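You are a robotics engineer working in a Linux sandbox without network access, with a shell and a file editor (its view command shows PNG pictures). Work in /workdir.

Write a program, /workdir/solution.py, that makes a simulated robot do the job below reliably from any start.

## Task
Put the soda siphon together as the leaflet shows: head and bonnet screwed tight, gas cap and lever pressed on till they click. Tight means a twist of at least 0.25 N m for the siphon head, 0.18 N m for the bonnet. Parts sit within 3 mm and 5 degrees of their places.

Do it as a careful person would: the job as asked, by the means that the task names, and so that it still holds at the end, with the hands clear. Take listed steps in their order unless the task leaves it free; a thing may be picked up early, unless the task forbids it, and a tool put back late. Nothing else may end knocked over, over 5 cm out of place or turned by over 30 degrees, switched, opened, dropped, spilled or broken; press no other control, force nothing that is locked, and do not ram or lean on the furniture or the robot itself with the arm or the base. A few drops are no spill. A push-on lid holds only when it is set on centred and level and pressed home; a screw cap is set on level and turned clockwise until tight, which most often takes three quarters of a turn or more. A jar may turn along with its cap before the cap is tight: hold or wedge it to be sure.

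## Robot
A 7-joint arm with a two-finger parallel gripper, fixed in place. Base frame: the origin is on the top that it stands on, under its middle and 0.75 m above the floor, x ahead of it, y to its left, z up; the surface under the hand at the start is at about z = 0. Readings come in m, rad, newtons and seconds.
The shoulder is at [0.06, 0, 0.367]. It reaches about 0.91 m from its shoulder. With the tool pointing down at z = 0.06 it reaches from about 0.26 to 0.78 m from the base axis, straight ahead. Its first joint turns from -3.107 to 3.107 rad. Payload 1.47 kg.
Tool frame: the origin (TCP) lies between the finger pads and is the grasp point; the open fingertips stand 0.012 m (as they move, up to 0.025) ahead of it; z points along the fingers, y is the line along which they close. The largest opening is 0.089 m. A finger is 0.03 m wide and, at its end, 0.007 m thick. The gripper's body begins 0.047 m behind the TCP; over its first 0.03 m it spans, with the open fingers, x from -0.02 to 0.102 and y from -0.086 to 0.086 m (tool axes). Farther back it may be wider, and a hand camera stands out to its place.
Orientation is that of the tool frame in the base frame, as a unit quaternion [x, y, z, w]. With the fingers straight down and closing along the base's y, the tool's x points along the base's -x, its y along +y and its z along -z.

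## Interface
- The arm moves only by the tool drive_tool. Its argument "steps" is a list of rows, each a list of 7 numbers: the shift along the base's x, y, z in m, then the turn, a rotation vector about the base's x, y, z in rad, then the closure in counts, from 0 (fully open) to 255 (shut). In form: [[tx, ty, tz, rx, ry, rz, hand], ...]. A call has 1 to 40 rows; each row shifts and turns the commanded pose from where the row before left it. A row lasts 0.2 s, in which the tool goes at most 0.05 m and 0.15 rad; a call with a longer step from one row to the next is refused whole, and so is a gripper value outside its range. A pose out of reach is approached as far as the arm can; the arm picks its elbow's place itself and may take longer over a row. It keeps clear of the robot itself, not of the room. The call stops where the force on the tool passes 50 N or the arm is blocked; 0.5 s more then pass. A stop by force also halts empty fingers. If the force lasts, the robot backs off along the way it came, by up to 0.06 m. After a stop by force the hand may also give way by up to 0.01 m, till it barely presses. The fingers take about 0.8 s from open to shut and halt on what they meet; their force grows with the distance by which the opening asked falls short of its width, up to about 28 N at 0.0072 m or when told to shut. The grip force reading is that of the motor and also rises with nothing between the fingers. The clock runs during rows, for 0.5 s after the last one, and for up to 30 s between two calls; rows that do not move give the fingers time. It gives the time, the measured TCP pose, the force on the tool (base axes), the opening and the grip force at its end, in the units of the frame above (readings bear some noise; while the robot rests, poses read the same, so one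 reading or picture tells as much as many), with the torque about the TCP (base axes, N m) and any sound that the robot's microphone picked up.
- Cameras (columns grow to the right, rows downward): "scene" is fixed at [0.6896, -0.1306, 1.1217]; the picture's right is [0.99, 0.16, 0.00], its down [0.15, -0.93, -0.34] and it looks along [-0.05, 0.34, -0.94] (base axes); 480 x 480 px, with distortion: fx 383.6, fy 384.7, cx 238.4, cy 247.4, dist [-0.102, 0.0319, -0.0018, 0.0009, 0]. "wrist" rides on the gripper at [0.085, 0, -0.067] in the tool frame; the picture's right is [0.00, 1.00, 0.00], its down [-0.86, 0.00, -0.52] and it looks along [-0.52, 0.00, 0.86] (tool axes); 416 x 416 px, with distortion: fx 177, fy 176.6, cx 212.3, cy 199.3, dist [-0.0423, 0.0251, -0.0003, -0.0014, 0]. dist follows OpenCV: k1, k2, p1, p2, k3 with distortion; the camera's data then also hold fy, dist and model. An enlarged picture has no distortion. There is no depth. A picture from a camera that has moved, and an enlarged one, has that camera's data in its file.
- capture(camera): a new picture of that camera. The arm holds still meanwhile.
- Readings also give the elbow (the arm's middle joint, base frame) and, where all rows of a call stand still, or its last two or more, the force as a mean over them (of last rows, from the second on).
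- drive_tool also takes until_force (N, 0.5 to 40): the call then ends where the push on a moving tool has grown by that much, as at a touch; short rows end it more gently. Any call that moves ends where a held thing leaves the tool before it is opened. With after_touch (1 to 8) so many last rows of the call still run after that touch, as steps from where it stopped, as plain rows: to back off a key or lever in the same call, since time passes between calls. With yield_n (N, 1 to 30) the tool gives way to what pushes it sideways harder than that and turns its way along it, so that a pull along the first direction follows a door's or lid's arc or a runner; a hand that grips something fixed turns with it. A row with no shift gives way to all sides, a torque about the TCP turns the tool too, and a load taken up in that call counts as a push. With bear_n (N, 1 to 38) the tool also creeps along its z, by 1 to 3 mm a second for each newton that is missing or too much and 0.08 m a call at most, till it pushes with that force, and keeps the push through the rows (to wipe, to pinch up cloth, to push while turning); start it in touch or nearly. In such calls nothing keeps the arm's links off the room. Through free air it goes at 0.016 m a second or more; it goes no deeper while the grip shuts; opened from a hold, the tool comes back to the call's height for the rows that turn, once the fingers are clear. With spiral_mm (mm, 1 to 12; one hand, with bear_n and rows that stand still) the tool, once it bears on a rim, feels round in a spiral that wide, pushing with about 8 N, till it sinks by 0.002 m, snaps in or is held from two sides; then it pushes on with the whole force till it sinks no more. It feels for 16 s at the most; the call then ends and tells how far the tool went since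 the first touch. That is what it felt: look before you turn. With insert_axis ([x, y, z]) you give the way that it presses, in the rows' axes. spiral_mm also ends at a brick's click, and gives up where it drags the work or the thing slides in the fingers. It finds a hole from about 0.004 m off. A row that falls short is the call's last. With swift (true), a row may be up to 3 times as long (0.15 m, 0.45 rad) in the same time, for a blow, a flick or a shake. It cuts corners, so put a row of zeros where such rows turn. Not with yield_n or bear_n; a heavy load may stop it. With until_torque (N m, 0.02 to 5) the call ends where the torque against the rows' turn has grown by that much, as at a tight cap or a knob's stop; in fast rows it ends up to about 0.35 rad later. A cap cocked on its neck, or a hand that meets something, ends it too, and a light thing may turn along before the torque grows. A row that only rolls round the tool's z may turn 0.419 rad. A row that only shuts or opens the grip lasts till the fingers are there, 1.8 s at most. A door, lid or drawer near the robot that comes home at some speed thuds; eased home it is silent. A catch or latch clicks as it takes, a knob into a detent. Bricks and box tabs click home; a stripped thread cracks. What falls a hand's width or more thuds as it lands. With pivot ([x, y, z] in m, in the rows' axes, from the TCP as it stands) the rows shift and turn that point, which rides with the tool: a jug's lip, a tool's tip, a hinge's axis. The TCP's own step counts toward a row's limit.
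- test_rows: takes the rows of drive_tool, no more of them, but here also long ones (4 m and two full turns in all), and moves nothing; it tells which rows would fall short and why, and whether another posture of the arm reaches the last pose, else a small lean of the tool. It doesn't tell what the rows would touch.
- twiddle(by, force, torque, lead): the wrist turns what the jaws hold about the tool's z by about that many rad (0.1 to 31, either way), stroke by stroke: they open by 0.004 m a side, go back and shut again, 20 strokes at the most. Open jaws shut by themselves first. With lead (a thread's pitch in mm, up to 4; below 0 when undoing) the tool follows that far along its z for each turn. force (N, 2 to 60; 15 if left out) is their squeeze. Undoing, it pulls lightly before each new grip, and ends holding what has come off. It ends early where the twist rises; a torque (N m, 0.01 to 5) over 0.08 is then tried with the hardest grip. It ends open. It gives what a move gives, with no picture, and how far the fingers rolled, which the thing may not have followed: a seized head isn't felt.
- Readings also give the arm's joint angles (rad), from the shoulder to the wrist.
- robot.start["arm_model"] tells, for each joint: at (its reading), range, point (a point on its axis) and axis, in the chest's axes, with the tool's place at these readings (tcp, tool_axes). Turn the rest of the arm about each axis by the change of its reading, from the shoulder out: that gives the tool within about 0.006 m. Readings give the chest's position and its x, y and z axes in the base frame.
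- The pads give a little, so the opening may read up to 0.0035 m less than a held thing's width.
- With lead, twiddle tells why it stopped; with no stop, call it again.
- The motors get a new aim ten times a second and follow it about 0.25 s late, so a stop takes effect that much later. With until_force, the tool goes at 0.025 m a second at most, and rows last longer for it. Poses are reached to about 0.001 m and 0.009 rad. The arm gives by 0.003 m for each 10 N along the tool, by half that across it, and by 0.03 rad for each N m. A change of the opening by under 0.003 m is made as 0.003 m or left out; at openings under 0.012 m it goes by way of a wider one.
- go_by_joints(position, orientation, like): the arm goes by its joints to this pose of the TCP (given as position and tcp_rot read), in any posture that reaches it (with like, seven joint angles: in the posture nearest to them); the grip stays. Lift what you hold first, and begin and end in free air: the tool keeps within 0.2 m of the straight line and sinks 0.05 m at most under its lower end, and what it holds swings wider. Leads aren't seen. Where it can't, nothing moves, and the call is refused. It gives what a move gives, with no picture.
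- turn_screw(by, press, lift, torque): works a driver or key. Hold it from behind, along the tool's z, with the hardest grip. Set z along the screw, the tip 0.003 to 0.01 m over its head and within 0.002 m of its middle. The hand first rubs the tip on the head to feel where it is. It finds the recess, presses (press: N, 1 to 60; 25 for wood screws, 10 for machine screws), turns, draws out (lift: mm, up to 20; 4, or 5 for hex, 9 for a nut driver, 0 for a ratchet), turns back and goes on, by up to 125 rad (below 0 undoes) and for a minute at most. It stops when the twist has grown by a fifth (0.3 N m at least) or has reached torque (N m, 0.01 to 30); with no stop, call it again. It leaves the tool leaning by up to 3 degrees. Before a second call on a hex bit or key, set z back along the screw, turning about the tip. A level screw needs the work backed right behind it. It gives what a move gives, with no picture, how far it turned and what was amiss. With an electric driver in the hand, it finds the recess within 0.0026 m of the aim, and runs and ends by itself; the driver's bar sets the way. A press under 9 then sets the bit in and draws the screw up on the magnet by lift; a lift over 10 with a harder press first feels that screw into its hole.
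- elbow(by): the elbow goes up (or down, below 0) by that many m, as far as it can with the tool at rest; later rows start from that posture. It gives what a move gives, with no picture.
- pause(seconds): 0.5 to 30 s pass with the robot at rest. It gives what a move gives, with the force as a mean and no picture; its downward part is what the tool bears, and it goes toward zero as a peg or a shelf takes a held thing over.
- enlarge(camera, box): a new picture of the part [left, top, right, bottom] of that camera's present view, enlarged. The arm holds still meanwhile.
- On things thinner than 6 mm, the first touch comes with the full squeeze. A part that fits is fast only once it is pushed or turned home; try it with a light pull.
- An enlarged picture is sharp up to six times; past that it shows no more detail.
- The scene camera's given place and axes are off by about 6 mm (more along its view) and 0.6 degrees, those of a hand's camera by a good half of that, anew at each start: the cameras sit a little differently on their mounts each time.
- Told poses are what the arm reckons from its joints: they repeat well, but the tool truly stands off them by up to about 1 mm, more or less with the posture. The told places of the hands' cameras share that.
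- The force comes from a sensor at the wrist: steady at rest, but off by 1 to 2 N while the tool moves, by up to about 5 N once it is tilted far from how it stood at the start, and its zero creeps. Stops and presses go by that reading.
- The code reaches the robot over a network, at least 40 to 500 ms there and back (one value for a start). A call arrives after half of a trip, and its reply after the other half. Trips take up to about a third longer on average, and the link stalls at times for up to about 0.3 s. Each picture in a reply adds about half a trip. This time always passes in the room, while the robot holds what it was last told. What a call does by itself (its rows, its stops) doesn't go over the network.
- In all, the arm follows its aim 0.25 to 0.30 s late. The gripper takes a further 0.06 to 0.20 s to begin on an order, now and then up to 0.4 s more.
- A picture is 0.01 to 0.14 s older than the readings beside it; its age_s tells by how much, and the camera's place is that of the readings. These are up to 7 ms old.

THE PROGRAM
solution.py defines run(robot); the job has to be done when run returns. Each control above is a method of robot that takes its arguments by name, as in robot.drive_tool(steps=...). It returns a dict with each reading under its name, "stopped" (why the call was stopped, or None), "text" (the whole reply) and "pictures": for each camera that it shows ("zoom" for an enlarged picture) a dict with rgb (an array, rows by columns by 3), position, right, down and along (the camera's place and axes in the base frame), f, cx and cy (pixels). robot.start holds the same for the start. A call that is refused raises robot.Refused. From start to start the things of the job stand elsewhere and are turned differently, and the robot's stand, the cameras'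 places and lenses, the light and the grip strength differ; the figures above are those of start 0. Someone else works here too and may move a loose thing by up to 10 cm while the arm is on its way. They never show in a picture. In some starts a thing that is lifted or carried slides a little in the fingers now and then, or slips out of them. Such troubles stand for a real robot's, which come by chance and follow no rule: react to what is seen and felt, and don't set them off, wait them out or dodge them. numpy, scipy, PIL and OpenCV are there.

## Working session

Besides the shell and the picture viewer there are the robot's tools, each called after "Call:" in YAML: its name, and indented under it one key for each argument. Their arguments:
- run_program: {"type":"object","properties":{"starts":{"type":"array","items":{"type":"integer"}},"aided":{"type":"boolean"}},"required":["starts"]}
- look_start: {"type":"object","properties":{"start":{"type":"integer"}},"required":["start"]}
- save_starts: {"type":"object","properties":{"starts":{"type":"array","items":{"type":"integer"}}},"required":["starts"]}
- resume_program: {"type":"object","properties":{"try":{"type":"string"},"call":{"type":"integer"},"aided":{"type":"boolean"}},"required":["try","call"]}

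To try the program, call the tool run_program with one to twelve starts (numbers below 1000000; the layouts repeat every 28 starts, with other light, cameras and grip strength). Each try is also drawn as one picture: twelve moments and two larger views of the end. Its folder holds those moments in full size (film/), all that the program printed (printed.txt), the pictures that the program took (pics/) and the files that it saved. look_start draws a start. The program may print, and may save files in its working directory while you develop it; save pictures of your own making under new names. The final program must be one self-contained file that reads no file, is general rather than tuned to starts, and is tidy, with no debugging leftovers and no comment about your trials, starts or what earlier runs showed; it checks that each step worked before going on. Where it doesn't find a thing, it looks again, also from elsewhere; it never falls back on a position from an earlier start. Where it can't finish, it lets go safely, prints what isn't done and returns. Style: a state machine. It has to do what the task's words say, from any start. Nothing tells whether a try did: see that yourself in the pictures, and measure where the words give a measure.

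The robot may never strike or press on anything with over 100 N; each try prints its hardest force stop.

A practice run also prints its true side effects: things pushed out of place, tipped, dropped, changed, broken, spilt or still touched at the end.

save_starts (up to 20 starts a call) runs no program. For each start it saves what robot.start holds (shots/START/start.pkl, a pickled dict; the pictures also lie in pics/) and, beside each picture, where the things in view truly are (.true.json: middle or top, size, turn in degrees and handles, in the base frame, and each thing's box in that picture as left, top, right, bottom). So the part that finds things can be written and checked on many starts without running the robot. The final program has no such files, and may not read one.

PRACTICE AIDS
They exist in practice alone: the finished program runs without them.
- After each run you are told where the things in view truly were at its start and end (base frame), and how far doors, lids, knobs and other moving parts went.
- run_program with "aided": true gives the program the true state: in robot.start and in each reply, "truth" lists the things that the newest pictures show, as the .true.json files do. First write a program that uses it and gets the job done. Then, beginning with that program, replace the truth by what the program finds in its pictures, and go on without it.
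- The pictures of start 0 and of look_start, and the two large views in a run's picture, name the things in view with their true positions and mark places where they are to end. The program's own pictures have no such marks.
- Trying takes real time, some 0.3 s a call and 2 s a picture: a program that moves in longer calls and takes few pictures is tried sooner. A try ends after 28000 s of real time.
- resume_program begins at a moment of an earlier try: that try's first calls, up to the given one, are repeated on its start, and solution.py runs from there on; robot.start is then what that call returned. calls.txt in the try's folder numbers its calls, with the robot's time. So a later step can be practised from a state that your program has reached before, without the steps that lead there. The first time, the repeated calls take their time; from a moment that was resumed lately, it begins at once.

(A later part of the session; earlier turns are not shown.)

View /workdir/v/a.png

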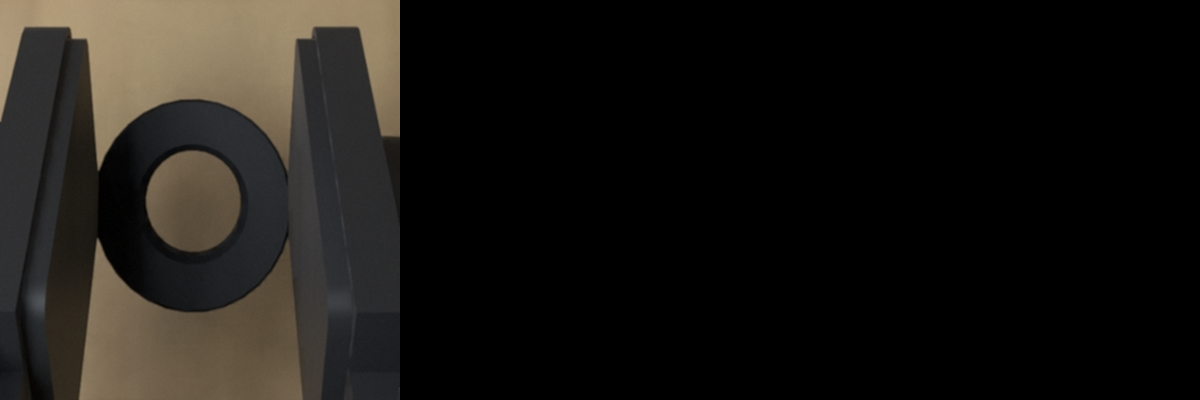

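```bash
cd /workdir && wc -l src/* && cat build.sh && cat src/a_base.py src/b_sight.py
```

```text
  224 src/a_base.py
  288 src/b_sight.py
  175 src/c_table.py
  318 src/d_arm.py
  154 src/e_plan.py
  433 src/f_job.py
  101 src/z_dev.py
 1693 total
#!/bin/bash
# ./build.sh [dev]
cd /workdir; if [ "$1" = dev ]; then cat src/[a-z]_*.py > solution.py; else cat src/[a-y]_*.py > solution.py; fi
python3 -m py_compile solution.py && wc -l solution.py
"""Puts the soda siphon together as its leaflet shows.

The hand camera finds every part by its colour and outline. A part that lies, or stands where
the hand cannot come straight down on it, is first stood on a free spot of the table. Each part
is then set in its place by touch, screwed or pressed home, and checked by sight.
Lengths are in metres, except in the shape tables, which are in millimetres.
"""
from dataclasses import dataclass
from enum import Enum, auto
from functools import lru_cache
from itertools import product
from operator import itemgetter

import cv2
import numpy as np
from scipy.ndimage import maximum_filter
from scipy.optimize import least_squares
from scipy.spatial.transform import Rotation

MM = 0.001
X, Y, UP = np.eye(3)
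first = itemgetter(0)


class Setback(Exception):
    """A step did not work out; the state machine recovers and goes on with `then`, if given."""

    def __init__(self, reason, then=None):
        super().__init__(reason)
        self.then = then


# ----------------------------------------------------------------------------- poses

def frame(rotation=np.eye(3), position=(0, 0, 0)):
    pose = np.eye(4)
    pose[:3, :3], pose[:3, 3] = rotation, position
    return pose


def shift(vector):
    return frame(position=vector)


def turn(rotation_vector):
    return frame(Rotation.from_rotvec(rotation_vector).as_matrix())


def inverse(pose):
    return frame(pose[:3, :3].T, -pose[:3, :3].T @ pose[:3, 3])


def placed(pose, points):
    return points @ pose[:3, :3].T + pose[:3, 3]


def raised(pose, height):
    return shift(UP * height) @ pose


def at_height(pose, height):
    return raised(pose, height - pose[2, 3])


def about(centre, motion):
    return shift(centre) @ motion @ shift(-centre)


def turn_between(start, end):
    return Rotation.from_matrix(end[:3, :3] @ start[:3, :3].T).as_rotvec()


def wrapped(angle):
    return (angle + np.pi) % (2 * np.pi) - np.pi


def heading(vector):
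    return np.arctan2(vector[1], vector[0])


def level(angle):
    return np.array([np.cos(angle), np.sin(angle), 0.0])


def lean(pose):
    """Angle between the pose's z axis and the vertical."""
    return np.arccos(np.clip(pose[2, 2], -1, 1))


def flat_distance(a, b):
    return np.hypot(a[0] - b[0], a[1] - b[1])


def looking(position, direction, tilt=0.0):
    """Tool pointing down, its camera looking along the heading `direction`."""
    return shift(position) @ turn(UP * direction) @ turn(Y * (np.pi - tilt))


# ----------------------------------------------------------------------------- shapes
# A shape is a list of convex pieces; a piece is a pair of end faces with matching corners.

def rod(start, end, radius, end_radius=None, sides=32):
    start, end = np.array(start, float), np.array(end, float)
    axis = (end - start) / np.linalg.norm(end - start)
    angles = np.arange(sides)[:, None] * 2 * np.pi / sides
    circle = np.cos(angles) * np.cross(Y, axis) + np.sin(angles) * Y
    return np.array([start + radius * circle, end + (end_radius or radius) * circle]) * MM


def drum(low, high, radius, top_radius=None, x=0, y=0, sides=32):
    return rod((x, y, low), (x, y, high), radius, top_radius, sides)


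def box(xs, ys, zs):
    corners = [(xs[0], ys[0]), (xs[1], ys[0]), (xs[1], ys[1]), (xs[0], ys[1])]
    return np.array([[(x, y, z) for x, y in corners] for z in zs]) * MM


def skin(piece, spacing):
    """Points spread over the surface of a piece."""
    def spread(a, b):
        return np.linspace(a, b, int(np.linalg.norm(b - a, axis=-1).max() / spacing) + 2)

    rims = np.concatenate(spread(piece, np.roll(piece, 1, axis=1))[:-1], axis=1)
    faces = spread(rims, rims.mean(axis=1, keepdims=True))
    points = np.concatenate([spread(*rims).reshape(-1, 3), faces.reshape(-1, 3)])
    return points[np.unique(np.round(points / spacing * 1.5), axis=0, return_index=True)[1]]


@dataclass
class Hold:
    """Section of a part that the fingers can take: round, or flat if `facings` are given."""
    low: float
    high: float
    radius: float
    x: float = 0.0
    facings: tuple = ()     # turns about the axis from a grip that shuts along the part's y


@dataclass(eq=False)
class Thing:
    """Shape with its z along the axis and its origin in the middle of the underside."""
    name: str
    colours: tuple
    pieces: list
    rings: tuple = ()       # circular edges (height, radius, +1 if seen from above else -1)
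    rests: tuple = (-UP,)   # directions that can point down when it lies still
    holds: tuple = ()
    grip: float = 0.0       # height of the fingertips in a straight grip from above
    squeeze: float = 8.0    # by how much less than its width the fingers are asked to open
    round: bool = True

    def __post_init__(self):
        self.corners = np.concatenate([piece.reshape(-1, 3) for piece in self.pieces])
        low, high = self.corners.min(axis=0), self.corners.max(axis=0)
        self.middle = (low + high) / 2
        self.size = np.linalg.norm(self.corners - self.middle, axis=1).max()
        self.girth = max((hold.radius for hold in self.holds if not hold.facings), default=0)
        self.surface = np.concatenate([skin(piece, 4 * MM) for piece in self.pieces])

    def resting(self, down, yaw, spot):
        """Pose in which it rests, `down` pointing down, with its middle over `spot`."""
        down = np.array(down) / np.linalg.norm(down)
        axis = np.cross(down, -UP) if abs(down[2]) < 1 else X
        pose = turn(UP * yaw) @ turn(axis / np.linalg.norm(axis) * np.arccos(-down[2]))
        middle = placed(pose, self.middle)
        return shift(spot - np.array([*middle[:2], self.foot(pose)])) @ pose

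    def foot(self, pose):
        return placed(pose, self.corners)[:, 2].min()


RISER = Thing(
    "riser tube", ("grey",),
    [drum(0, 150, 4), drum(150, 153, 13), drum(153, 163.5, 6), drum(163.5, 166, 6, 4)],
    rings=((166, 2.8, 1), (153, 13, 1)), rests=((1, 0, -0.06),),
    holds=(Hold(153, 164, 6), Hold(95, 150, 4)), grip=155)
SEAL = Thing(
    "neck seal", ("grey", "black"), [drum(0, 8, 13)], rings=((8, 6.7, 1),),
    holds=(Hold(0, 8, 13),), grip=1.8, squeeze=2.2)
HEAD = Thing(
    "siphon head", ("red", "brass"),
    [drum(0, 29, 21.8), drum(29, 33, 21), drum(33, 36, 13.6), drum(36, 54, 10.8),
     box((15, 45), (-6.2, 6.2), (18.2, 24.8)), drum(24.8, 36.5, 4.6, x=38),
     rod((-15, 0, 26), (-47.3, 0, 28.8), 5), rod((-47.3, 0, 28.8), (-59.3, 0, 12.5), 5)],
    rings=((54, 10.8, 1),), rests=(-UP, (-0.19, 1, 0), (-0.19, -1, 0)),
    holds=(Hold(0, 29, 21.8), Hold(36, 54, 10.8)), grip=12, round=False)
SPRING = Thing(
    "valve spring", ("grey",), [drum(0, 22, 5.9)], rings=((21.5, 4.2, 1),), rests=(-UP, X),
    holds=(Hold(0, 22, 5.8),), grip=14, squeeze=2.6)
PIN = Thing(
    "valve pin", ("brass",),
    [drum(0, 14, 2.9), drum(14, 22, 8), drum(22, 39, 3.5), drum(39, 42, 3.5, 1.8)],
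    rings=((42, 1.8, 1),), rests=(-UP, X), holds=(Hold(22, 39, 3.4), Hold(14, 22, 8)), grip=25)
BONNET = Thing(
    "bonnet", ("grey", "black"), [drum(0, 27, 15.1)],
    rings=((27, 4.3, 1), (27, 15.1, 1), (0, 11, -1)), rests=(-UP, X, UP),
    holds=(Hold(0, 27, 15.4),), grip=9)
CAP = Thing(
    "gas cap", ("blue",), [drum(0, 14, 9), drum(14, 15, 9, 8)], rings=((0, 5, -1),),
    rests=(-UP, X, UP), holds=(Hold(0, 15, 9),), grip=9)
LEVER = Thing(
    "soda lever", ("blue",),
    [drum(0, 12.6, 19.4), box((-16.5, -7.7), (-8, 8), (12.6, 33)),
     box((-16.8, 12.3), (-4.9, 4.9), (27, 31)),
     placed(shift((0.0123, 0, 0.029)) @ turn(Y * -0.22), box((0, 43), (-6.4, 6.4), (-2, 2)))],
    rests=(-UP, (0.2, 1, 0.25), (0.2, -1, 0.25)),
    holds=(Hold(0, 12.6, 19.4), Hold(30, 37, 6.4, 32, (0, 180)),
           Hold(30, 41, 35.6, 19, (90, 270))), grip=2.5, round=False)
PARTS = (RISER, SEAL, HEAD, SPRING, PIN, BONNET, CAP, LEVER)

BORE = Thing("bore", ("black",), [drum(0, 0.01, 9.2)])
HOLDER = Thing("holder", (), [drum(5, 26, 72, sides=6)])
POST = Thing("post", (), [drum(14, 168, 14, x=-55, y=15)])
BOTTLE = Thing(
    "bottle", ("brown", "red"),
    [box((-75, 75), (-75, 75), (0, 5)), *HOLDER.pieces, drum(26, 35, 49, sides=6),
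     drum(35, 140, 40), drum(140, 152, 33), drum(152, 171, 15)])
BOARD = Thing(
    "peg board", ("brown",),
    [box((-85, 85), (-45, 45), (0, 14)), *POST.pieces, drum(14, 24, 3.5), drum(14, 31, 10, x=52)])
SIPHON = Thing("finished siphon", (), [drum(0, 245, 65)])
STAND = Thing(
    "robot's stand", (), [box((-160, 128), (-140, 230), (0, 102)), drum(102, 450, 68, x=60)])


# ----------------------------------------------------------------------------- sight

def ramp(value, low, high):
    return np.clip((value - low) / (high - low), 0, 1)


def tint_of(rgb):
    """Log red/green and blue/green ratios, which shadows hardly change."""
    logs = np.log(rgb + 6)
    return logs[..., [0, 2]] - logs[..., [1]]


class Eye:
    """What is learnt about the hand camera: the table's tint in it and its mounting error."""

    def __init__(self):
        self.table_tint = None
        self.mount_error = np.zeros(6)

    def learn_tint(self, views):
        tints = np.concatenate([tint_of(view.rgb[::4, ::4]).reshape(-1, 2) for view in views])
        wooden = (tints[:, 1] < -0.18) & (tints[:, 0] < -tints[:, 1])
        self.table_tint = np.median(tints[wooden] if wooden.any() else tints, axis=0)


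class View:
    """One undistorted picture of the hand camera."""

    def __init__(self, picture, eye):
        self.rgb = cv2.GaussianBlur(picture["rgb"].astype(np.float32), (0, 0), 0.8)
        axes = np.array([picture["right"], picture["down"], picture["along"]]).T
        self.told = frame(Rotation.from_matrix(axes).as_matrix(), picture["position"])
        self.focal, self.centre = picture["f"], np.array([picture["cx"], picture["cy"]])
        self.width, self.eye, self.classes = self.rgb.shape[1], eye, None

    @property
    def pose(self):
        return self.told @ shift(self.eye.mount_error[:3]) @ turn(self.eye.mount_error[3:])

    def pixels(self, local):
        return local[..., :2] / np.maximum(local[..., 2:], MM) * self.focal + self.centre

    def project(self, points):
        return self.pixels(placed(inverse(self.pose), points))

    def shows(self, pixels, border=0):
        return ((pixels >= border) & (pixels <= self.width - 1 - border)).all(axis=-1)

    def colour(self, names):
        """How well each pixel matches any of the named colours, from 0 to 1."""
        if self.classes is None:
            tint = tint_of(self.rgb) - self.eye.table_tint
            warm, rosy = tint @ (0.49, -0.87), tint @ (0.87, 0.49)
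            red, blue = ramp(rosy, 0.26, 0.40), ramp(warm, -0.45, -0.60)
            brown = ramp(rosy, 0.03, 0.08) * (1 - red)
            brass = ramp(rosy, -0.04, -0.12) * ramp(warm, 0.08, 0.25)
            grey = ramp(warm, -0.05, -0.17) * (1 - blue) * ramp(rosy, 0.10, 0.05)
            table = ramp(np.abs(rosy), 0.08, 0.05) * ramp(warm, -0.12, -0.06)
            shade = self.rgb.mean(axis=2)
            self.classes = dict(red=red, blue=blue, brown=brown, brass=brass, grey=grey,
                                table=table, black=ramp(shade / np.median(shade), 0.55, 0.35))
        return np.minimum(sum(self.classes[name] for name in names), 1).astype(np.float32)


def sample(image, pixels):
    pixels = pixels.astype(np.float32)
    return cv2.remap(image, pixels[..., 0], pixels[..., 1], cv2.INTER_LINEAR,
                     borderMode=cv2.BORDER_REPLICATE)


def mosaic(views, colours, points):
    """A colour's strength at a grid of points in each view; NaN where a view misses them."""
    layers = []
    for view in views:
        pixels = view.project(points)
        layers.append(np.where(view.shows(pixels), sample(view.colour(colours), pixels), np.nan))
    return np.array(layers)


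def mean_seen(layers):
    return np.nansum(layers, axis=0) / np.maximum(np.isfinite(layers).sum(axis=0), 1)


def ground_grid(centre, reach, step, height):
    offsets = np.arange(-reach, reach + step / 2, step)
    xs, ys = np.meshgrid(centre[0] + offsets, centre[1] + offsets, indexing="ij")
    return np.dstack([xs, ys, np.full_like(xs, height)])


def ring_mean(image, inner, outer):
    """Mean over a ring round every cell; the radii are in cells."""
    offsets = np.arange(-int(outer) - 1, int(outer) + 2)
    radii = np.hypot(*np.meshgrid(offsets, offsets))
    kernel = ((radii >= inner) & (radii <= outer)).astype(float)
    return cv2.filter2D(image, -1, kernel / kernel.sum())


def peaks(score, points, least, apart):
    """Points at the score's local maxima, the best first."""
    cells = np.argwhere((score == maximum_filter(score, apart)) & (score > least))
    return [points[i, j] for i, j in sorted(cells, key=lambda cell: -score[tuple(cell)])]


def filled(polygons, size):
    mask = np.zeros((size, size), np.uint8)
    for polygon in polygons:
        corners = cv2.convexHull(np.round(polygon.reshape(-1, 2) * 16).astype(np.int32))
        cv2.fillConvexPoly(mask, corners, 1, shift=4)
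    return mask


def template(mask):
    """Filter that responds to a patch of this shape with nothing round it."""
    band = cv2.dilate(mask, np.ones((7, 7), np.uint8)) - mask
    return mask / mask.sum() - 0.8 * band / band.sum()


def distinct(options, count):
    """The best of (score, pose) options that are turned well apart from each other."""
    chosen = []
    for score, pose in sorted(options, key=first, reverse=True):
        if all(np.linalg.norm(turn_between(pose, other)) > 0.6 for _, other in chosen):
            chosen.append((score, pose))
    return chosen[:count]


def outline(thing, pose, view):
    """Visible edge points of a thing, in its own frame, with their normals in the picture."""
    to_camera = inverse(view.pose) @ pose
    polygons = [view.pixels(placed(to_camera, piece.reshape(-1, 3))) for piece in thing.pieces]
    loops = []
    for piece, polygon in zip(thing.pieces, polygons):
        hull = cv2.convexHull(polygon.astype(np.float32), returnPoints=False).ravel()
        loops.append((piece.reshape(-1, 3)[hull], polygons))
    for height, radius, side in thing.rings:
        if side * (inverse(to_camera)[2, 3] - height * MM) > 0:
            nearer = [polygon for piece, polygon in zip(thing.pieces, polygons)
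                      if (side * (piece[..., 2] - height * MM)).min() > -MM / 10]
            loops.append((drum(height, height + 1, radius)[0], nearer))
    points, normals = [], []
    for loop, covering in loops:
        loop = np.vstack([loop, loop[:1]])
        pixels = view.pixels(placed(to_camera, loop))
        sides = np.diff(pixels, axis=0)
        lengths = np.linalg.norm(sides, axis=1) + 1e-9
        ends = np.cumsum(lengths)
        marks = np.arange(0.5, ends[-1], np.clip(ends[-1] / 40, 2, 6))
        side = np.searchsorted(ends, marks)
        back = ((ends[side] - marks) / lengths[side])[:, None]
        normal = sides[side, ::-1] * (1, -1) / lengths[side, None]
        beside = pixels[side + 1] - sides[side] * back + 2.5 * normal
        keep = view.shows(beside, 4)
        columns, rows = np.round(beside[keep]).astype(int).T
        keep[keep] = filled(covering, view.width)[rows, columns] == 0
        points.append((loop[side + 1] * (1 - back) + loop[side] * back)[keep])
        normals.append(normal[keep])
    return np.concatenate(points), np.concatenate(normals)


def nearest_edges(view, pixels, normals, reach):
    """Offset along each normal to the clearest edge within reach, and that edge's contrast."""
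    steps = np.arange(-np.ceil(reach) - 1.5, np.ceil(reach) + 1.6, 0.5)
    profile = sample(view.rgb, pixels[:, None] + normals[:, None] * steps[:, None])
    ahead, behind = profile[:, 4:], profile[:, :-4]
    shade = ahead.sum(axis=2, keepdims=True) + behind.sum(axis=2, keepdims=True) + 150
    change = (ahead - behind) * 6 / shade
    tone = (ahead + behind + 50) * 3 / shade
    brightening = change.mean(axis=2, keepdims=True)
    contrast = np.sqrt(((change - tone * brightening) ** 2).sum(axis=2)
                       + 0.2 * brightening[..., 0] ** 2)
    steps = steps[2:-2]
    best = (contrast * np.exp(-0.5 * (steps / reach) ** 2))[:, 1:-1].argmax(axis=1) + 1
    before, peak, after = (contrast[np.arange(len(best)), best + i] for i in (-1, 0, 1))
    nudge = (after - before) / np.maximum(2 * (2 * peak - before - after), 1e-6)
    return steps[best] + 0.5 * np.clip(nudge, -1, 1), peak


def fit(thing, guess, views, doubt, reach=2 * MM, above=-1.0, axes=np.eye(3), centre=None):
    """Moves the thing's outline onto the edges in the views.

    `doubt` is the guess's uncertainty in three shifts along `axes` and three turns about
    `centre`; edges lower than `above` are taken as hidden. Returns the pose and the share of
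    the outline that lies on edges.
    """
    centre = placed(guess, thing.middle) if centre is None else centre
    prior, change, pose, support = 1 / np.square(doubt), np.zeros(6), guess, 0.0
    for search in reach * np.array([1, 1, 0.7, 0.5, 0.3, 0.1, 0.1]):
        rows, misses, weights, matched = [], [], [], []
        for view in views:
            points, normals = outline(thing, pose, view)
            points = placed(pose, points)
            points, normals = points[points[:, 2] > above], normals[points[:, 2] > above]
            if len(points) < 8:
                continue
            local = placed(inverse(view.pose), points)
            pixel_size = local[:, 2].mean() / view.focal
            noise = np.hypot(0.3 * MM, 0.6 * pixel_size)
            offsets, contrast = nearest_edges(view, view.pixels(local), normals,
                                              max(search, 2.5 * noise) / pixel_size)
            miss = offsets * pixel_size
            pull = np.c_[normals, -(normals * local[:, :2]).sum(axis=1) / local[:, 2]]
            pull = pull @ view.pose[:3, :3].T
            rows.append(np.c_[pull @ axes, np.cross(points - centre, pull) @ axes])
            misses.append(miss)
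            trust = ramp(contrast, 0.015, 0.06) / (1 + (miss / max(search / 2, noise)) ** 2)
            weights.append(trust * 25 / len(points) / noise ** 2)
            matched.append(np.mean((np.abs(miss) < 1.5 * noise) * ramp(contrast, 0.015, 0.04)))
        if not rows:
            return guess, 0.0
        rows, misses, weights = map(np.concatenate, (rows, misses, weights))
        change += np.linalg.solve(rows.T @ (rows * weights[:, None]) + np.diag(prior),
                                  rows.T @ (weights * misses) - prior * change)
        pose = shift(axes @ change[:3]) @ about(centre, turn(axes @ change[3:])) @ guess
        support = np.mean(matched)
    return pose, support


def guesses(thing, down, views, spot, radius):
    """Poses resting on one side near `spot`, by how well its colour fills their silhouettes."""
    cell = min(thing.size / 12, 3 * MM)
    shifts = ground_grid((0, 0), radius, cell, 0)
    yaws = [0] if thing.round and abs(down[2]) == 1 else np.arange(24) * np.pi / 12
    poses = [thing.resting(down, yaw, spot) for yaw in yaws]
    half = int(1.5 * (thing.size + radius) / cell) + 6
    scores = np.zeros((len(poses), *shifts.shape[:2]))
    for view in views:
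        camera = inverse(view.pose)
        scale = placed(camera, spot)[2] / view.focal / cell
        origin = view.project(spot) * scale - half
        colour = cv2.GaussianBlur(view.colour(thing.colours), (0, 0), 0.5 / scale)
        window = cv2.warpAffine(colour, np.c_[np.eye(2) * scale, -origin], (2 * half, 2 * half))
        moves = (view.project(spot + shifts) - view.project(spot)) * scale
        for score, pose in zip(scores, poses):
            polygons = [view.pixels(placed(camera @ pose, piece)).reshape(-1, 2) * scale - origin
                        for piece in thing.pieces]
            corner = np.floor(np.concatenate(polygons).min(axis=0)) - 4
            size = int((np.concatenate(polygons) - corner).max()) + 5
            inside = filled([polygon - corner for polygon in polygons], size)
            match = cv2.filter2D(window, -1, template(inside), anchor=(0, 0),
                                 borderType=cv2.BORDER_CONSTANT)
            score += sample(match, corner + moves) / len(views)
    found = [(score.max(), shift(shifts.reshape(-1, 3)[score.argmax()]) @ pose)
             for score, pose in zip(scores, poses)]
    return distinct(found, 2)


def recognise(thing, views, spot, radius):
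    """A score from 0 to 1 and the pose of the thing near `spot`, on a surface of that height."""
    views = [view for view in views if view.shows(view.project(spot), 12)]
    sightings = [(0.0, None)]
    for down in thing.rests if views else ():
        for likeness, guess in guesses(thing, down, views, spot, radius):
            if likeness > 0.15:
                tilt = 0.01 if abs(down[2]) == 1 else 0.06
                pose, support = fit(thing, guess, views, (5 * MM, 5 * MM, MM, tilt, tilt, 0.2),
                                    reach=np.clip(thing.size / 8, 2 * MM, 6 * MM))
                usual = 1.0 if down[2] == -1 or thing is HEAD else 0.85
                sightings.append((usual * np.sqrt(likeness) * support,
                                  raised(pose, spot[2] - thing.foot(pose))))
    return max(sightings, key=first)


def calibrate(eye, views, spot):
    """Finds the bottle's bore in each view and, from how they agree, the camera's mounting.

    Returns the middle of the bore, or None if the views do not agree on one.
    """
    sightings = []
    for view in views:
        likeness, guess = guesses(BORE, -UP, [view], spot, 0.025)[0]
        if likeness > 0.4:
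            pose, _ = fit(BORE, guess, [view], (3 * MM, 3 * MM, 1e-5, 1e-5, 1e-5, 1e-5), MM)
            sightings.append((view, view.project(pose[:3, 3])))
    if len(sightings) < 0.7 * len(views):
        return None

    def misses(unknowns):
        eye.mount_error = unknowns[:6] * np.repeat([2.5 * MM, 0.005], 3)
        bore = spot + unknowns[6:] * (0.02, 0.02, 0.5 * MM)
        off = [(view.project(bore) - pixel) * np.linalg.norm(view.told[:3, 3] - bore) / view.focal
               for view, pixel in sightings]
        return np.r_[np.ravel(off) / (0.2 * MM), unknowns]

    solution = least_squares(misses, np.zeros(9), loss="soft_l1", f_scale=2).x
    agreed = np.median(np.abs(misses(solution)[:-9])) < 3
    return spot + solution[6:] * (0.02, 0.02, 0) if agreed else None
```

```bash
cd /workdir && cat src/c_table.py src/d_arm.py
```

```text
# ----------------------------------------------------------------------------- the table

BORE_HEIGHT = 0.170
POST_HEIGHT = 0.168
RACK = (-0.055, 0.015, 0.018)   # where the riser tube stands in the board's post
UNKNOWN_HEIGHT = 0.28       # the leaflet and whatever else hides the table count as this tall


def bottle_spots(views):
    """Places where a grey column stands on a brown plate with bare table round it."""
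    ground = ground_grid((0.5, 0), 0.55, 5 * MM, 0.015)
    plate = mean_seen(mosaic(views, BOTTLE.colours, ground))
    table = mean_seen(mosaic(views, ("table",), ground))
    column = np.mean([mean_seen(mosaic(views, ("grey",), ground + UP * height))
                      for height in (0.09, 0.12, 0.15)], axis=0)
    score = ring_mean(plate, 9, 14) * ring_mean(table, 22, 27) * ring_mean(column, 0, 4)
    return [np.array([*spot[:2], BORE_HEIGHT]) for spot in peaks(score, ground, 0.1, 15)[:3]]


def find_base(thing, telltale, views, grid, allowed):
    """Pose of a thing by its flat base; a piece on that base tells which way round it is."""
    colour = mean_seen(mosaic(views, thing.colours, grid + UP * thing.pieces[0][1, 0, 2]))
    cell, options = grid[1, 0, 0] - grid[0, 0, 0], []
    half = int(0.11 / cell)
    for yaw in np.radians(np.arange(0, 360, 5)):
        base = placed(turn(UP * yaw), thing.pieces[0])[..., [1, 0]] / cell + half
        score = cv2.filter2D(colour, -1, template(filled([base], 2 * half + 1))) * allowed
        options.append((score.max(), shift(grid.reshape(-1, 3)[score.argmax()]) @ turn(UP * yaw)))
    options = distinct(options, 4)
    doubt = (5 * MM, 5 * MM, 1e-5, 1e-5, 1e-5, 0.1)
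    poses = [fit(thing, guess, views, doubt, 5 * MM)[0] for score, guess in options
             if score >= 0.9 * options[0][0]]
    return max(poses, key=lambda pose: fit(telltale, pose, views, np.full(6, MM))[1])


def racked(part, pose):
    return part is RISER and lean(pose) < 0.3


def showing(part, pose):
    """Middle and radius of what shows of a loose part."""
    if racked(part, pose):
        return placed(pose, UP * 0.16), 0.025
    return placed(pose, part.middle), 1.3 * part.size + 0.006


def racked_riser(guess, views):
    """Pose of the riser tube in the board's post, of which only the top shows."""
    pose, support = fit(RISER, guess, views, (4 * MM, 4 * MM, MM, 1e-3, 1e-3, 1e-3), 5 * MM, POST_HEIGHT)
    return at_height(pose, RACK[2]), support


def seated(part, guess, views, above=-1.0):
    """Pose of a part on the siphon, where it may have turned a little since it was held."""
    yaws = [0] if part.round else np.arange(-4, 5) * 0.15
    return max((fit(part, guess @ turn(UP * yaw), views, (2 * MM, 2 * MM, 2 * MM, 0.005, 0.005, 0.1),
                    3 * MM, above) for yaw in yaws), key=itemgetter(1))


class Relief:
    """Heights of obstacles on a millimetre grid, each widened by a margin."""
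    CORNER, CELLS = np.array([-0.4, -1.0]), (1600, 2000)

    def __init__(self, prisms, margin):
        self.heights = np.zeros(self.CELLS, np.uint16)
        for polygon, top in sorted(prisms, key=lambda prism: prism[1]):
            corners = [np.round((polygon - self.CORNER)[:, ::-1] / MM).astype(np.int32)]
            cv2.fillPoly(self.heights, corners, round(top / MM))
            cv2.polylines(self.heights, corners, True, round(top / MM), max(1, int(2 * margin / MM)))

    def at(self, points):
        cells = np.round((points[..., :2] - self.CORNER) / MM).astype(int)
        cells = np.clip(cells, 0, np.subtract(self.CELLS, 1))
        return self.heights[cells[..., 0], cells[..., 1]] * MM

    def clearance(self, points):
        return (points[..., 2] - self.at(points)).min(axis=-1)


def prisms_of(pieces, pose):
    corners = [placed(pose, piece.reshape(-1, 3)).astype(np.float32) for piece in pieces]
    return [(cv2.convexHull(points[:, :2].copy())[:, 0], points[:, 2].max()) for points in corners]


class Table:
    """Where everything stands, as made out from pictures taken all round above the bottle."""
    CELL = 2 * MM

    def __init__(self, views, bore):
        self.bore, self.parts = bore, {}
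        self.grid = ground_grid(bore, 0.56, self.CELL, 0)
        coarse = self.grid[::2, ::2]
        away = np.linalg.norm((coarse - bore)[..., :2], axis=2)
        self.fixtures = {STAND: np.eye(4),
                         BOTTLE: find_base(BOTTLE, HOLDER, views, coarse, away < 3 * MM),
                         BOARD: find_base(BOARD, POST, views, coarse, away > 0.11)}
        self.ground = Relief([prisms_of(thing.pieces, self.fixtures[thing])[0]
                              for thing in (BOTTLE, BOARD)], 0)
        self.map_room(views)

    def map_room(self, views):
        """Marks the bare table, and walls in the large things that hide it."""
        def ever(*colours):
            return np.nan_to_num(mosaic(views, colours, self.grid)).max(axis=0) > 0.5

        def tidied(mask, operation, radius):
            disc = cv2.getStructuringElement(cv2.MORPH_ELLIPSE, (int(2 * radius / self.CELL),) * 2)
            return cv2.morphologyEx(mask.astype(np.uint8), operation, disc)

        bare = tidied(ever("table"), cv2.MORPH_OPEN, 0.008)
        _, labels, stats, _ = cv2.connectedComponentsWithStats(bare)
        self.bare = labels == 1 + stats[1:, cv2.CC_STAT_AREA].argmax()
        self.top = filled([np.argwhere(self.bare)[:, ::-1]], len(self.grid)) > 0
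        floor = tidied(ever("brown", "red", "table") & ~self.top, cv2.MORPH_OPEN, 0.02) > 0
        hidden = ~self.bare & ~floor & (self.ground.at(self.grid) == 0)
        large = tidied(tidied(hidden, cv2.MORPH_OPEN, 0.033), cv2.MORPH_DILATE, 0.015) & hidden
        contours = cv2.findContours(large, cv2.RETR_EXTERNAL, cv2.CHAIN_APPROX_SIMPLE)[0]
        self.unknown = [(self.grid[contour[:, 0, 1], contour[:, 0, 0], :2], UNKNOWN_HEIGHT)
                        for contour in contours]

    def prisms(self, without=None):
        things = {**self.fixtures, **self.parts}
        return self.unknown + [prism for thing, pose in things.items() if thing is not without
                               for prism in prisms_of(thing.pieces, pose)]

    def below(self, point):
        """The spot under `point` on the table, the plate or the board."""
        return np.array([*point[:2], self.ground.at(point)])

    def vacant(self):
        """Cells in which nothing known stands, not even a screw of the plate."""
        screws = [drum(0, 30, 4, x=x, y=y) for x, y in product((-63, 63), repeat=2)]
        taken = Relief(self.prisms() + prisms_of(screws, self.fixtures[BOTTLE]), 0)
        inland = cv2.distanceTransform(self.top.astype(np.uint8), cv2.DIST_L2, 5) * self.CELL > 0.02
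        return (inland & (Relief(self.unknown, 0.015).at(self.grid) == 0)
                & (taken.at(self.grid) <= self.ground.at(self.grid)))

    def search(self, parts, views, doubted=()):
        """Enters those of the parts that the views show, the surest sightings first.

        `doubted` lists parts and spots at which a closer look has not found them.
        """
        if RISER in parts:
            pose, support = racked_riser(self.fixtures[BOARD] @ shift(RACK), views)
            if support > 0.3:
                self.parts[RISER] = pose
        vacant, sightings = self.vacant(), []
        for part in (part for part in parts if part not in self.parts):
            radius = part.girth * MM / self.CELL
            heights = self.ground.at(self.grid) + min(part.middle[2], 0.015)
            colour = mean_seen(mosaic(views, part.colours, self.grid + UP * heights[..., None]))
            blob = ring_mean(colour, 0, radius) - 0.7 * ring_mean(colour, radius + 4, radius + 9)
            for spot in peaks(blob * vacant, self.grid, 0.08, 13)[:6]:
                score, pose = recognise(part, views, self.below(spot), part.size / 3 + 6 * MM)
                doubts = sum(other is part and flat_distance(spot, place) < 0.02
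                             for other, place in doubted)
                if score > 0.3:
                    sightings.append((score - doubts, part, pose))
        for _, part, pose in sorted(sightings, key=first, reverse=True):
            if part not in self.parts:
                middle = placed(pose, part.middle)
                if Relief(self.prisms(), 2 * MM).at(middle) < self.ground.at(middle) + 0.016:
                    self.parts[part] = pose

    def free_spots(self, shoulder, count=3):
        """Roomy spots of bare table within easy reach, ahead of the robot if there are any."""
        free = self.bare & (Relief(self.prisms(), 0).at(self.grid) == 0)
        room = cv2.distanceTransform(free.astype(np.uint8), cv2.DIST_L2, 5) * self.CELL
        reach = np.linalg.norm((self.grid - shoulder)[..., :2], axis=2)
        away = np.linalg.norm((self.grid - self.bore)[..., :2], axis=2)
        score = (np.minimum(room, 0.13) - 0.1 * away - np.maximum(np.abs(reach - 0.47) - 0.08, 0)
                 - 0.2 * np.maximum(0.2 - self.grid[..., 0], 0))
        return peaks(score, self.grid, 0, 41)[:count]


# ----------------------------------------------------------------------------- the arm

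WIDEST = 0.0888
HEADROOM = 0.025        # kept under the hand and its load on the way
STIFFNESS = 1600        # of the arm and the siphon together when pressing down, in N/m
TWIST_LIMIT = 2.85      # how far the last joint is turned either way


def fingertip(opening):
    """How far the fingertips stand ahead of the tool's origin."""
    return np.interp(opening, (0, 0.02, 0.03, 0.05, 0.07, WIDEST),
                     (0.0246, 0.0256, 0.0252, 0.0232, 0.0189, 0.0126))


@lru_cache(maxsize=None)
class Hand:
    """The room that the hand takes, in the tool frame, between two openings in millimetres."""

    def __init__(self, narrow, wide):
        short, long = np.sort(fingertip(np.array([narrow, wide]) * MM)) / MM
        near, far = narrow / 2, wide / 2
        fingers = [box(xs, side * np.array(ys), zs) for side in (1, -1) for xs, ys, zs in (
            ((-16, 16), (near, far + 7.5), (short - 39, long)),
            ((-8.5, 8.5), (near, far + 13), (short - 39, long - 8)),
            ((-14, 14), (near, far + 16), (short - 52, long - 39)))]
        span = min(far + 51, 87)
        links = [box((-14, 14), side * np.array([min(near, 12), outer]), zs) for side in (1, -1)
                 for outer, zs in ((far + 28, (short - 62, long - 50)), (span, (short - 85, long - 62)))]
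        body = [*links, box((-25, 25), (-52, 52), (-80, -47)), box((-32, 32), (-52, 52), (-120, -80)),
                box((-38, 38), (-52, 52), (-190, -120)), box((-56, -32), (-30, 30), (-120, -82)),
                box((32, 85), (-14, 14), (-125, -92)), box((75, 110), (-22, 22), (-100, -66))]
        self.boxes = np.array(fingers + body).reshape(-1, 8, 3)
        self.fingers = np.concatenate([skin(piece, 3 * MM) for piece in fingers])
        self.body = np.concatenate([skin(piece, 0.012) for piece in body])
        self.whole = np.concatenate([self.fingers[::4], self.body])
        self.tips = np.concatenate([piece[1] for piece in fingers])
        self.knobs = np.concatenate([piece[1] for piece in body])

    def contains(self, points):
        low, high = self.boxes.min(axis=1) - MM, self.boxes.max(axis=1) + MM
        return ((points[:, None] > low) & (points[:, None] < high)).all(axis=2).any()


def opened_from(width):
    """The room that the hand takes between this opening and its widest."""
    return Hand(round(width / MM), round(WIDEST / MM))


class Space:
    """Tells whether the hand and the arm stay clear of a set of obstacles."""

    def __init__(self, prisms):
        self.tight, self.roomy, self.body, self.way = (
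            Relief(prisms, margin * MM) for margin in (1.5, 5, 8, 15))

    def admits(self, tool, hand):
        return (self.tight.clearance(placed(tool, hand.fingers)) > 1.2 * MM
                and self.body.clearance(placed(tool, hand.body)) > 6 * MM)

    def headroom(self, tool, points):
        return self.way.clearance(placed(tool, points))

    def hover(self, tool, points):
        """The lowest pose straight above `tool` from which it is safe to travel."""
        return raised(tool, max(0, HEADROOM + 2 * MM - self.headroom(tool, points)))


class Chain:
    """The arm's kinematics."""
    NIMBLE = np.array([1, 1, 0.15, 1, 1, 1, 1])     # sparing the third joint keeps the elbow up
    UNDERSIDE = np.array([level(around) * np.cos(down) - UP * np.sin(down)
                          for around, down in product(np.arange(12) * np.pi / 6, (0, 0.6, 1.2))])

    def __init__(self, start):
        model, chest = start["arm_model"], np.array(start["chest position"])
        self.rest, self.limits = np.array(model["at"]), np.array(model["range"]) + (0.08, -0.08)
        self.points = np.array(model["point"]) + chest
        self.axes = np.array(model["axis"]) / np.linalg.norm(model["axis"], axis=1)[:, None]
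        self.tool = frame(Rotation.from_matrix(np.transpose(model["tool_axes"])).as_matrix(),
                          model["tcp"] + chest)
        self.shoulder = self.points[1]
        self.barred = []    # tool poses of which the arm has fallen short

    def forward(self, joints):
        """The tool's pose, and a point on each joint's axis and its direction."""
        rotations = Rotation.from_rotvec(self.axes * (joints - self.rest)[:, None]).as_matrix()
        link, points, axes = np.eye(4), np.empty((7, 3)), np.empty((7, 3))
        for i, (rotation, point) in enumerate(zip(rotations, self.points)):
            points[i], axes[i] = placed(link, point), link[:3, :3] @ self.axes[i]
            link = link @ frame(rotation, point - rotation @ point)
        return link @ self.tool, points, axes

    def solve(self, tool, joints=None):
        """Joint angles that reach the pose, or None."""
        if joints is None:
            azimuth = heading(placed(tool, -0.25 * UP) - self.shoulder)
            twist = wrapped(azimuth + np.pi / 2 - heading(-tool[:3, 1]))
            joints = np.array([azimuth, 0.2, 0, 1.6, 0, 1.0, twist])
        for _ in range(40):
            joints = np.clip(joints, *self.limits.T)
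            pose, points, axes = self.forward(joints)
            miss = np.r_[tool[:3, 3] - pose[:3, 3], 0.3 * turn_between(pose, tool)]
            if np.linalg.norm(miss) < 0.2 * MM:
                return joints
            slope = np.r_[np.cross(axes, pose[:3, 3] - points).T, 0.3 * axes.T] * self.NIMBLE
            step = self.NIMBLE * (slope.T @ np.linalg.solve(slope @ slope.T + 1e-4 * np.eye(6), miss))
            joints = joints + step * min(1, 0.4 / np.abs(step).max())
        return None

    def clear(self, joints, space):
        """Whether the wrist and the forearm keep off the obstacles."""
        tool, points, axes = self.forward(joints)
        balls = [(placed(tool, -0.235 * UP), 0.045), (points[4], 0.068),
                 *((points[4] - axes[4] * back, 0.045) for back in np.arange(0.06, 0.3, 0.05))]
        skins = np.concatenate([centre + radius * self.UNDERSIDE for centre, radius in balls])
        return space.way.clearance(skins) > 0.015

    def descends(self, top, tool, space):
        """Whether the tool can go straight down without a folded elbow or a flip of the wrist."""
        if any(np.abs(tool - other).max() < 0.1 for other in self.barred):
            return False
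        joints, drop = None, top[2, 3] - tool[2, 3]
        for height in np.linspace(drop, 0, int(drop / 0.06) + 2):
            joints = self.solve(raised(tool, height), joints)
            if (joints is None or joints[3] > 3.01 or not self.clear(joints, space)
                    or abs(joints[5]) < 0.25 and abs(np.sin(joints[4])) > 0.4):
                return False
        return True

    def strain(self, tools):
        """Roughly how far the arm has to stretch for each pose; 1 is its full length."""
        wrists = tools[..., :3, 3] - 0.247 * tools[..., :3, 2] - self.shoulder
        along = (wrists * tools[..., :3, 2]).sum(axis=-1)
        across = np.sqrt(np.maximum((wrists ** 2).sum(axis=-1) - along ** 2, 0))
        return np.hypot(along, across - 0.076) / 0.645


class Arm:
    """Moves the robot and takes its pictures."""

    def __init__(self, robot):
        self.robot, self.state = robot, robot.start
        self.chain, self.eye = Chain(robot.start), Eye()
        self.lens = robot.start["pictures"]["wrist"]
        axes = np.array([self.lens["right"], self.lens["down"], self.lens["along"]]).T
        self.mount = inverse(self.pose) @ frame(axes, self.lens["position"])
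        self.asked, self.unloaded = WIDEST, np.zeros(3)
        self.news = ""      # sounds and reasons for stops since the last grip

    @property
    def pose(self):
        return frame(Rotation.from_quat(self.state["tcp_rot"]).as_matrix(), self.state["position"])

    @property
    def joints(self):
        return np.array(self.state["joint angles"])

    @property
    def force(self):
        """The force on the tool since it was last tared."""
        return self.state["contact_force"] - self.unloaded

    @property
    def opening(self):
        return self.state["opening"]

    def bulk(self, load=()):
        """Points on the hand as it is now, and on its load, in the tool frame."""
        opening = round(self.opening / MM)
        return np.concatenate([Hand(opening, opening).whole, np.reshape(load, (-1, 3))])

    def note(self, reply):
        self.state = reply
        self.news += f" {reply.get('heard')} {reply['stopped']}"
        return reply["stopped"]

    def drive(self, rows, **options):
        """Runs rows of shifts and turns; tells why they were stopped, if they were."""
        closure = float(np.clip(255 * (1 - self.asked / WIDEST), 0, 255))
        steps = [[*map(float, row), closure] for row in rows]
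        for start in range(0, len(steps), 40):
            if self.note(self.robot.drive_tool(steps=steps[start:start + 40], **options)):
                break
        return self.state["stopped"]

    def glide(self, goal, pace=0.04, **options):
        """A straight move, `pace` to a row; tells why it was stopped, if it was."""
        way = np.r_[goal[:3, 3] - self.pose[:3, 3], turn_between(self.pose, goal)]
        count = int(max(np.linalg.norm(way[:3]) / pace, np.linalg.norm(way[3:]) / 0.14)) + 1
        stopped = self.drive([way / count] * count, **options)
        if "out of reach" in self.state["text"] and np.linalg.norm((goal - self.pose)[:3, 3]) > 5 * MM:
            self.chain.barred.append(goal)
            raise Setback("the arm falls short")
        return stopped

    def go(self, goal, pace=0.04, **options):
        """A straight move that must not meet anything."""
        if self.glide(goal, pace, **options):
            raise Setback(f"a move was cut short ({self.state['stopped']})")

    def roll(self, angle, pace, **options):
        """Turns clockwise, seen from above."""
        count = int(abs(angle) / pace) + 1
        return self.drive([(0, 0, 0, 0, 0, -angle / count)] * count, **options)

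    def settle(self, goal, point=np.zeros(3), within=0.75 * MM):
        """Corrects until a point of the tool frame is where the goal pose puts it."""
        for _ in range(5):
            miss = placed(goal, point) - placed(self.pose, point)
            if np.hypot(*miss[:2]) < within and abs(miss[2]) < 0.8 * MM:
                return
            self.drive([(*np.clip(0.7 * miss, -0.01, 0.01), 0, 0, 0)])

    def tare(self):
        self.drive(np.zeros((2, 6)))
        self.unloaded = np.array(self.state["contact_force"])

    def bear(self, push, slant):
        """One short step toward pressing down with `push`, the force leaning by `slant`."""
        force = self.force
        aside = 0.15 * MM * (force[:2] - slant[:2] * force[2])
        rise = np.clip((force[2] - push) / STIFFNESS, -2 * MM, 5 * MM)
        self.drive([(*aside / 2, rise / 2, 0, 0, 0)] * 2 + [np.zeros(6)] * 2)

    def jaws(self, opening):
        if opening != self.asked:
            self.asked = opening
            self.drive([np.zeros(6)])

    def withdraw(self, space):
        """Rises straight out of the clutter and opens wide."""
        self.go(space.hover(self.pose, opened_from(self.opening).whole))
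        self.jaws(WIDEST)

    def swing(self, start, end):
        """Goes by the joints, in stages too short for the robot to choose a way of its own."""
        slant = max(np.sin(lean(self.chain.forward(joints)[0])) for joints in (start, end))
        stages = int(np.abs((end - start) * (1, 1, 1, 1, 1, 1, slant)).max() / 0.6) + 1
        for joints in np.linspace(start, end, stages + 1)[1:]:
            pose = self.chain.forward(joints)[0]
            if self.note(self.robot.go_by_joints(
                    position=pose[:3, 3].tolist(), like=joints.tolist(),
                    orientation=Rotation.from_matrix(pose[:3, :3]).as_quat().tolist())):
                raise Setback(f"a move was cut short ({self.state['stopped']})")

    def travel(self, goal, space, load=()):
        """Goes up, across by the joints and down, no higher than the obstacles demand."""
        bulk = self.bulk(load)

        def passable(start, end):
            line = np.linspace(start, end, int(np.abs(end - start).max() / 0.07) + 2)
            return all(space.headroom(self.chain.forward(joints)[0], bulk) > HEADROOM - 5 * MM
                       and self.chain.clear(joints, space) for joints in line)

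        def levels(pose, seed):
            poses = [raised(space.hover(pose, bulk), lift) for lift in np.arange(0, 0.4, 0.04)]
            solved = [(pose, self.chain.solve(pose, seed)) for pose in poses]
            return [(pose, joints) for pose, joints in solved if joints is not None]

        routes = product(levels(self.pose, self.joints), levels(goal, None))
        for (start, before), (end, after) in sorted(routes, key=lambda r: r[0][0][2, 3] + r[1][0][2, 3]):
            if passable(before, after):
                if start[2, 3] > self.pose[2, 3] + 3 * MM:
                    self.go(start)
                self.swing(before, after)
                if end[2, 3] > goal[2, 3] + 3 * MM:
                    self.go(goal)
                return
        raise Setback("there is no clear way for the arm")

    def picture(self, region):
        reply = self.robot.enlarge(camera="wrist", box=[int(edge) for edge in region])
        return View(reply["pictures"]["zoom"], self.eye)

    def close_up(self, point, radius):
        """An enlarged picture of the surroundings of a point."""
        lens, width = self.lens, self.lens["rgb"].shape[1]
        local = placed(inverse(self.pose @ self.mount), point)
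        matrix = np.array([[lens["f"], 0, lens["cx"]], [0, lens["fy"], lens["cy"]], [0, 0, 1]])
        pixel = cv2.projectPoints(local[None], np.zeros(3), np.zeros(3), matrix,
                                  np.array(lens["dist"]))[0].ravel()
        half = int(np.clip(lens["f"] * radius / local[2], width / 12, width / 2))
        pixel = np.clip(pixel, half, width - half).astype(int)
        return self.picture([*(pixel - half), *(pixel + half)])

    def awkwardness(self, tool, point, space):
        """How poorly the camera would see a point with the hand open; over 1 if not at all."""
        camera = tool @ self.mount
        local = placed(inverse(camera), point)
        distance = np.linalg.norm(local)
        sight = camera[:3, 3] + np.outer(np.arange(0.05, distance - 0.015, 0.004) / distance,
                                         point - camera[:3, 3])
        hidden = (space.roomy.clearance(sight) < 0
                  or opened_from(WIDEST).contains(placed(inverse(tool), sight)))
        return hidden + (1 - local[2] / distance) * 3.5

    def look_round(self, point, height, count, space, screens, shoot):
        """Pictures that `shoot` takes from evenly spaced sides of a point."""
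        outward = (point - self.chain.shoulder) * (1, 1, 0)
        farthest = np.interp(height, (0.3, 0.42), (0.64, 0.58))
        position = (self.chain.shoulder * (1, 1, 0) + UP * height
                    + level(heading(outward)) * np.clip(np.linalg.norm(outward), 0.28, farthest))
        rounds = []
        for first_side in heading(outward) + np.arange(np.pi / 16, 2 * np.pi / count, np.pi / 8):
            poses = [space.hover(looking(position, first_side + side * 2 * np.pi / count), self.bulk())
                     for side in range(count)]
            stops = [(joints[6], pose) for pose in poses
                     if (joints := self.chain.solve(pose)) is not None and self.chain.clear(joints, space)]
            cost = (3 * (count - len(stops)) + sum(self.awkwardness(pose, point, screens) + 3 * pose[2, 3]
                                                   + 0.01 * twist ** 2 for twist, pose in stops))
            rounds.append((cost, sorted(stops, key=first, reverse=bool(self.joints[6] > 0))))
        views = []
        for _, pose in min(rounds, key=first)[1]:
            self.travel(pose, space)
            views += shoot()
        return views
```

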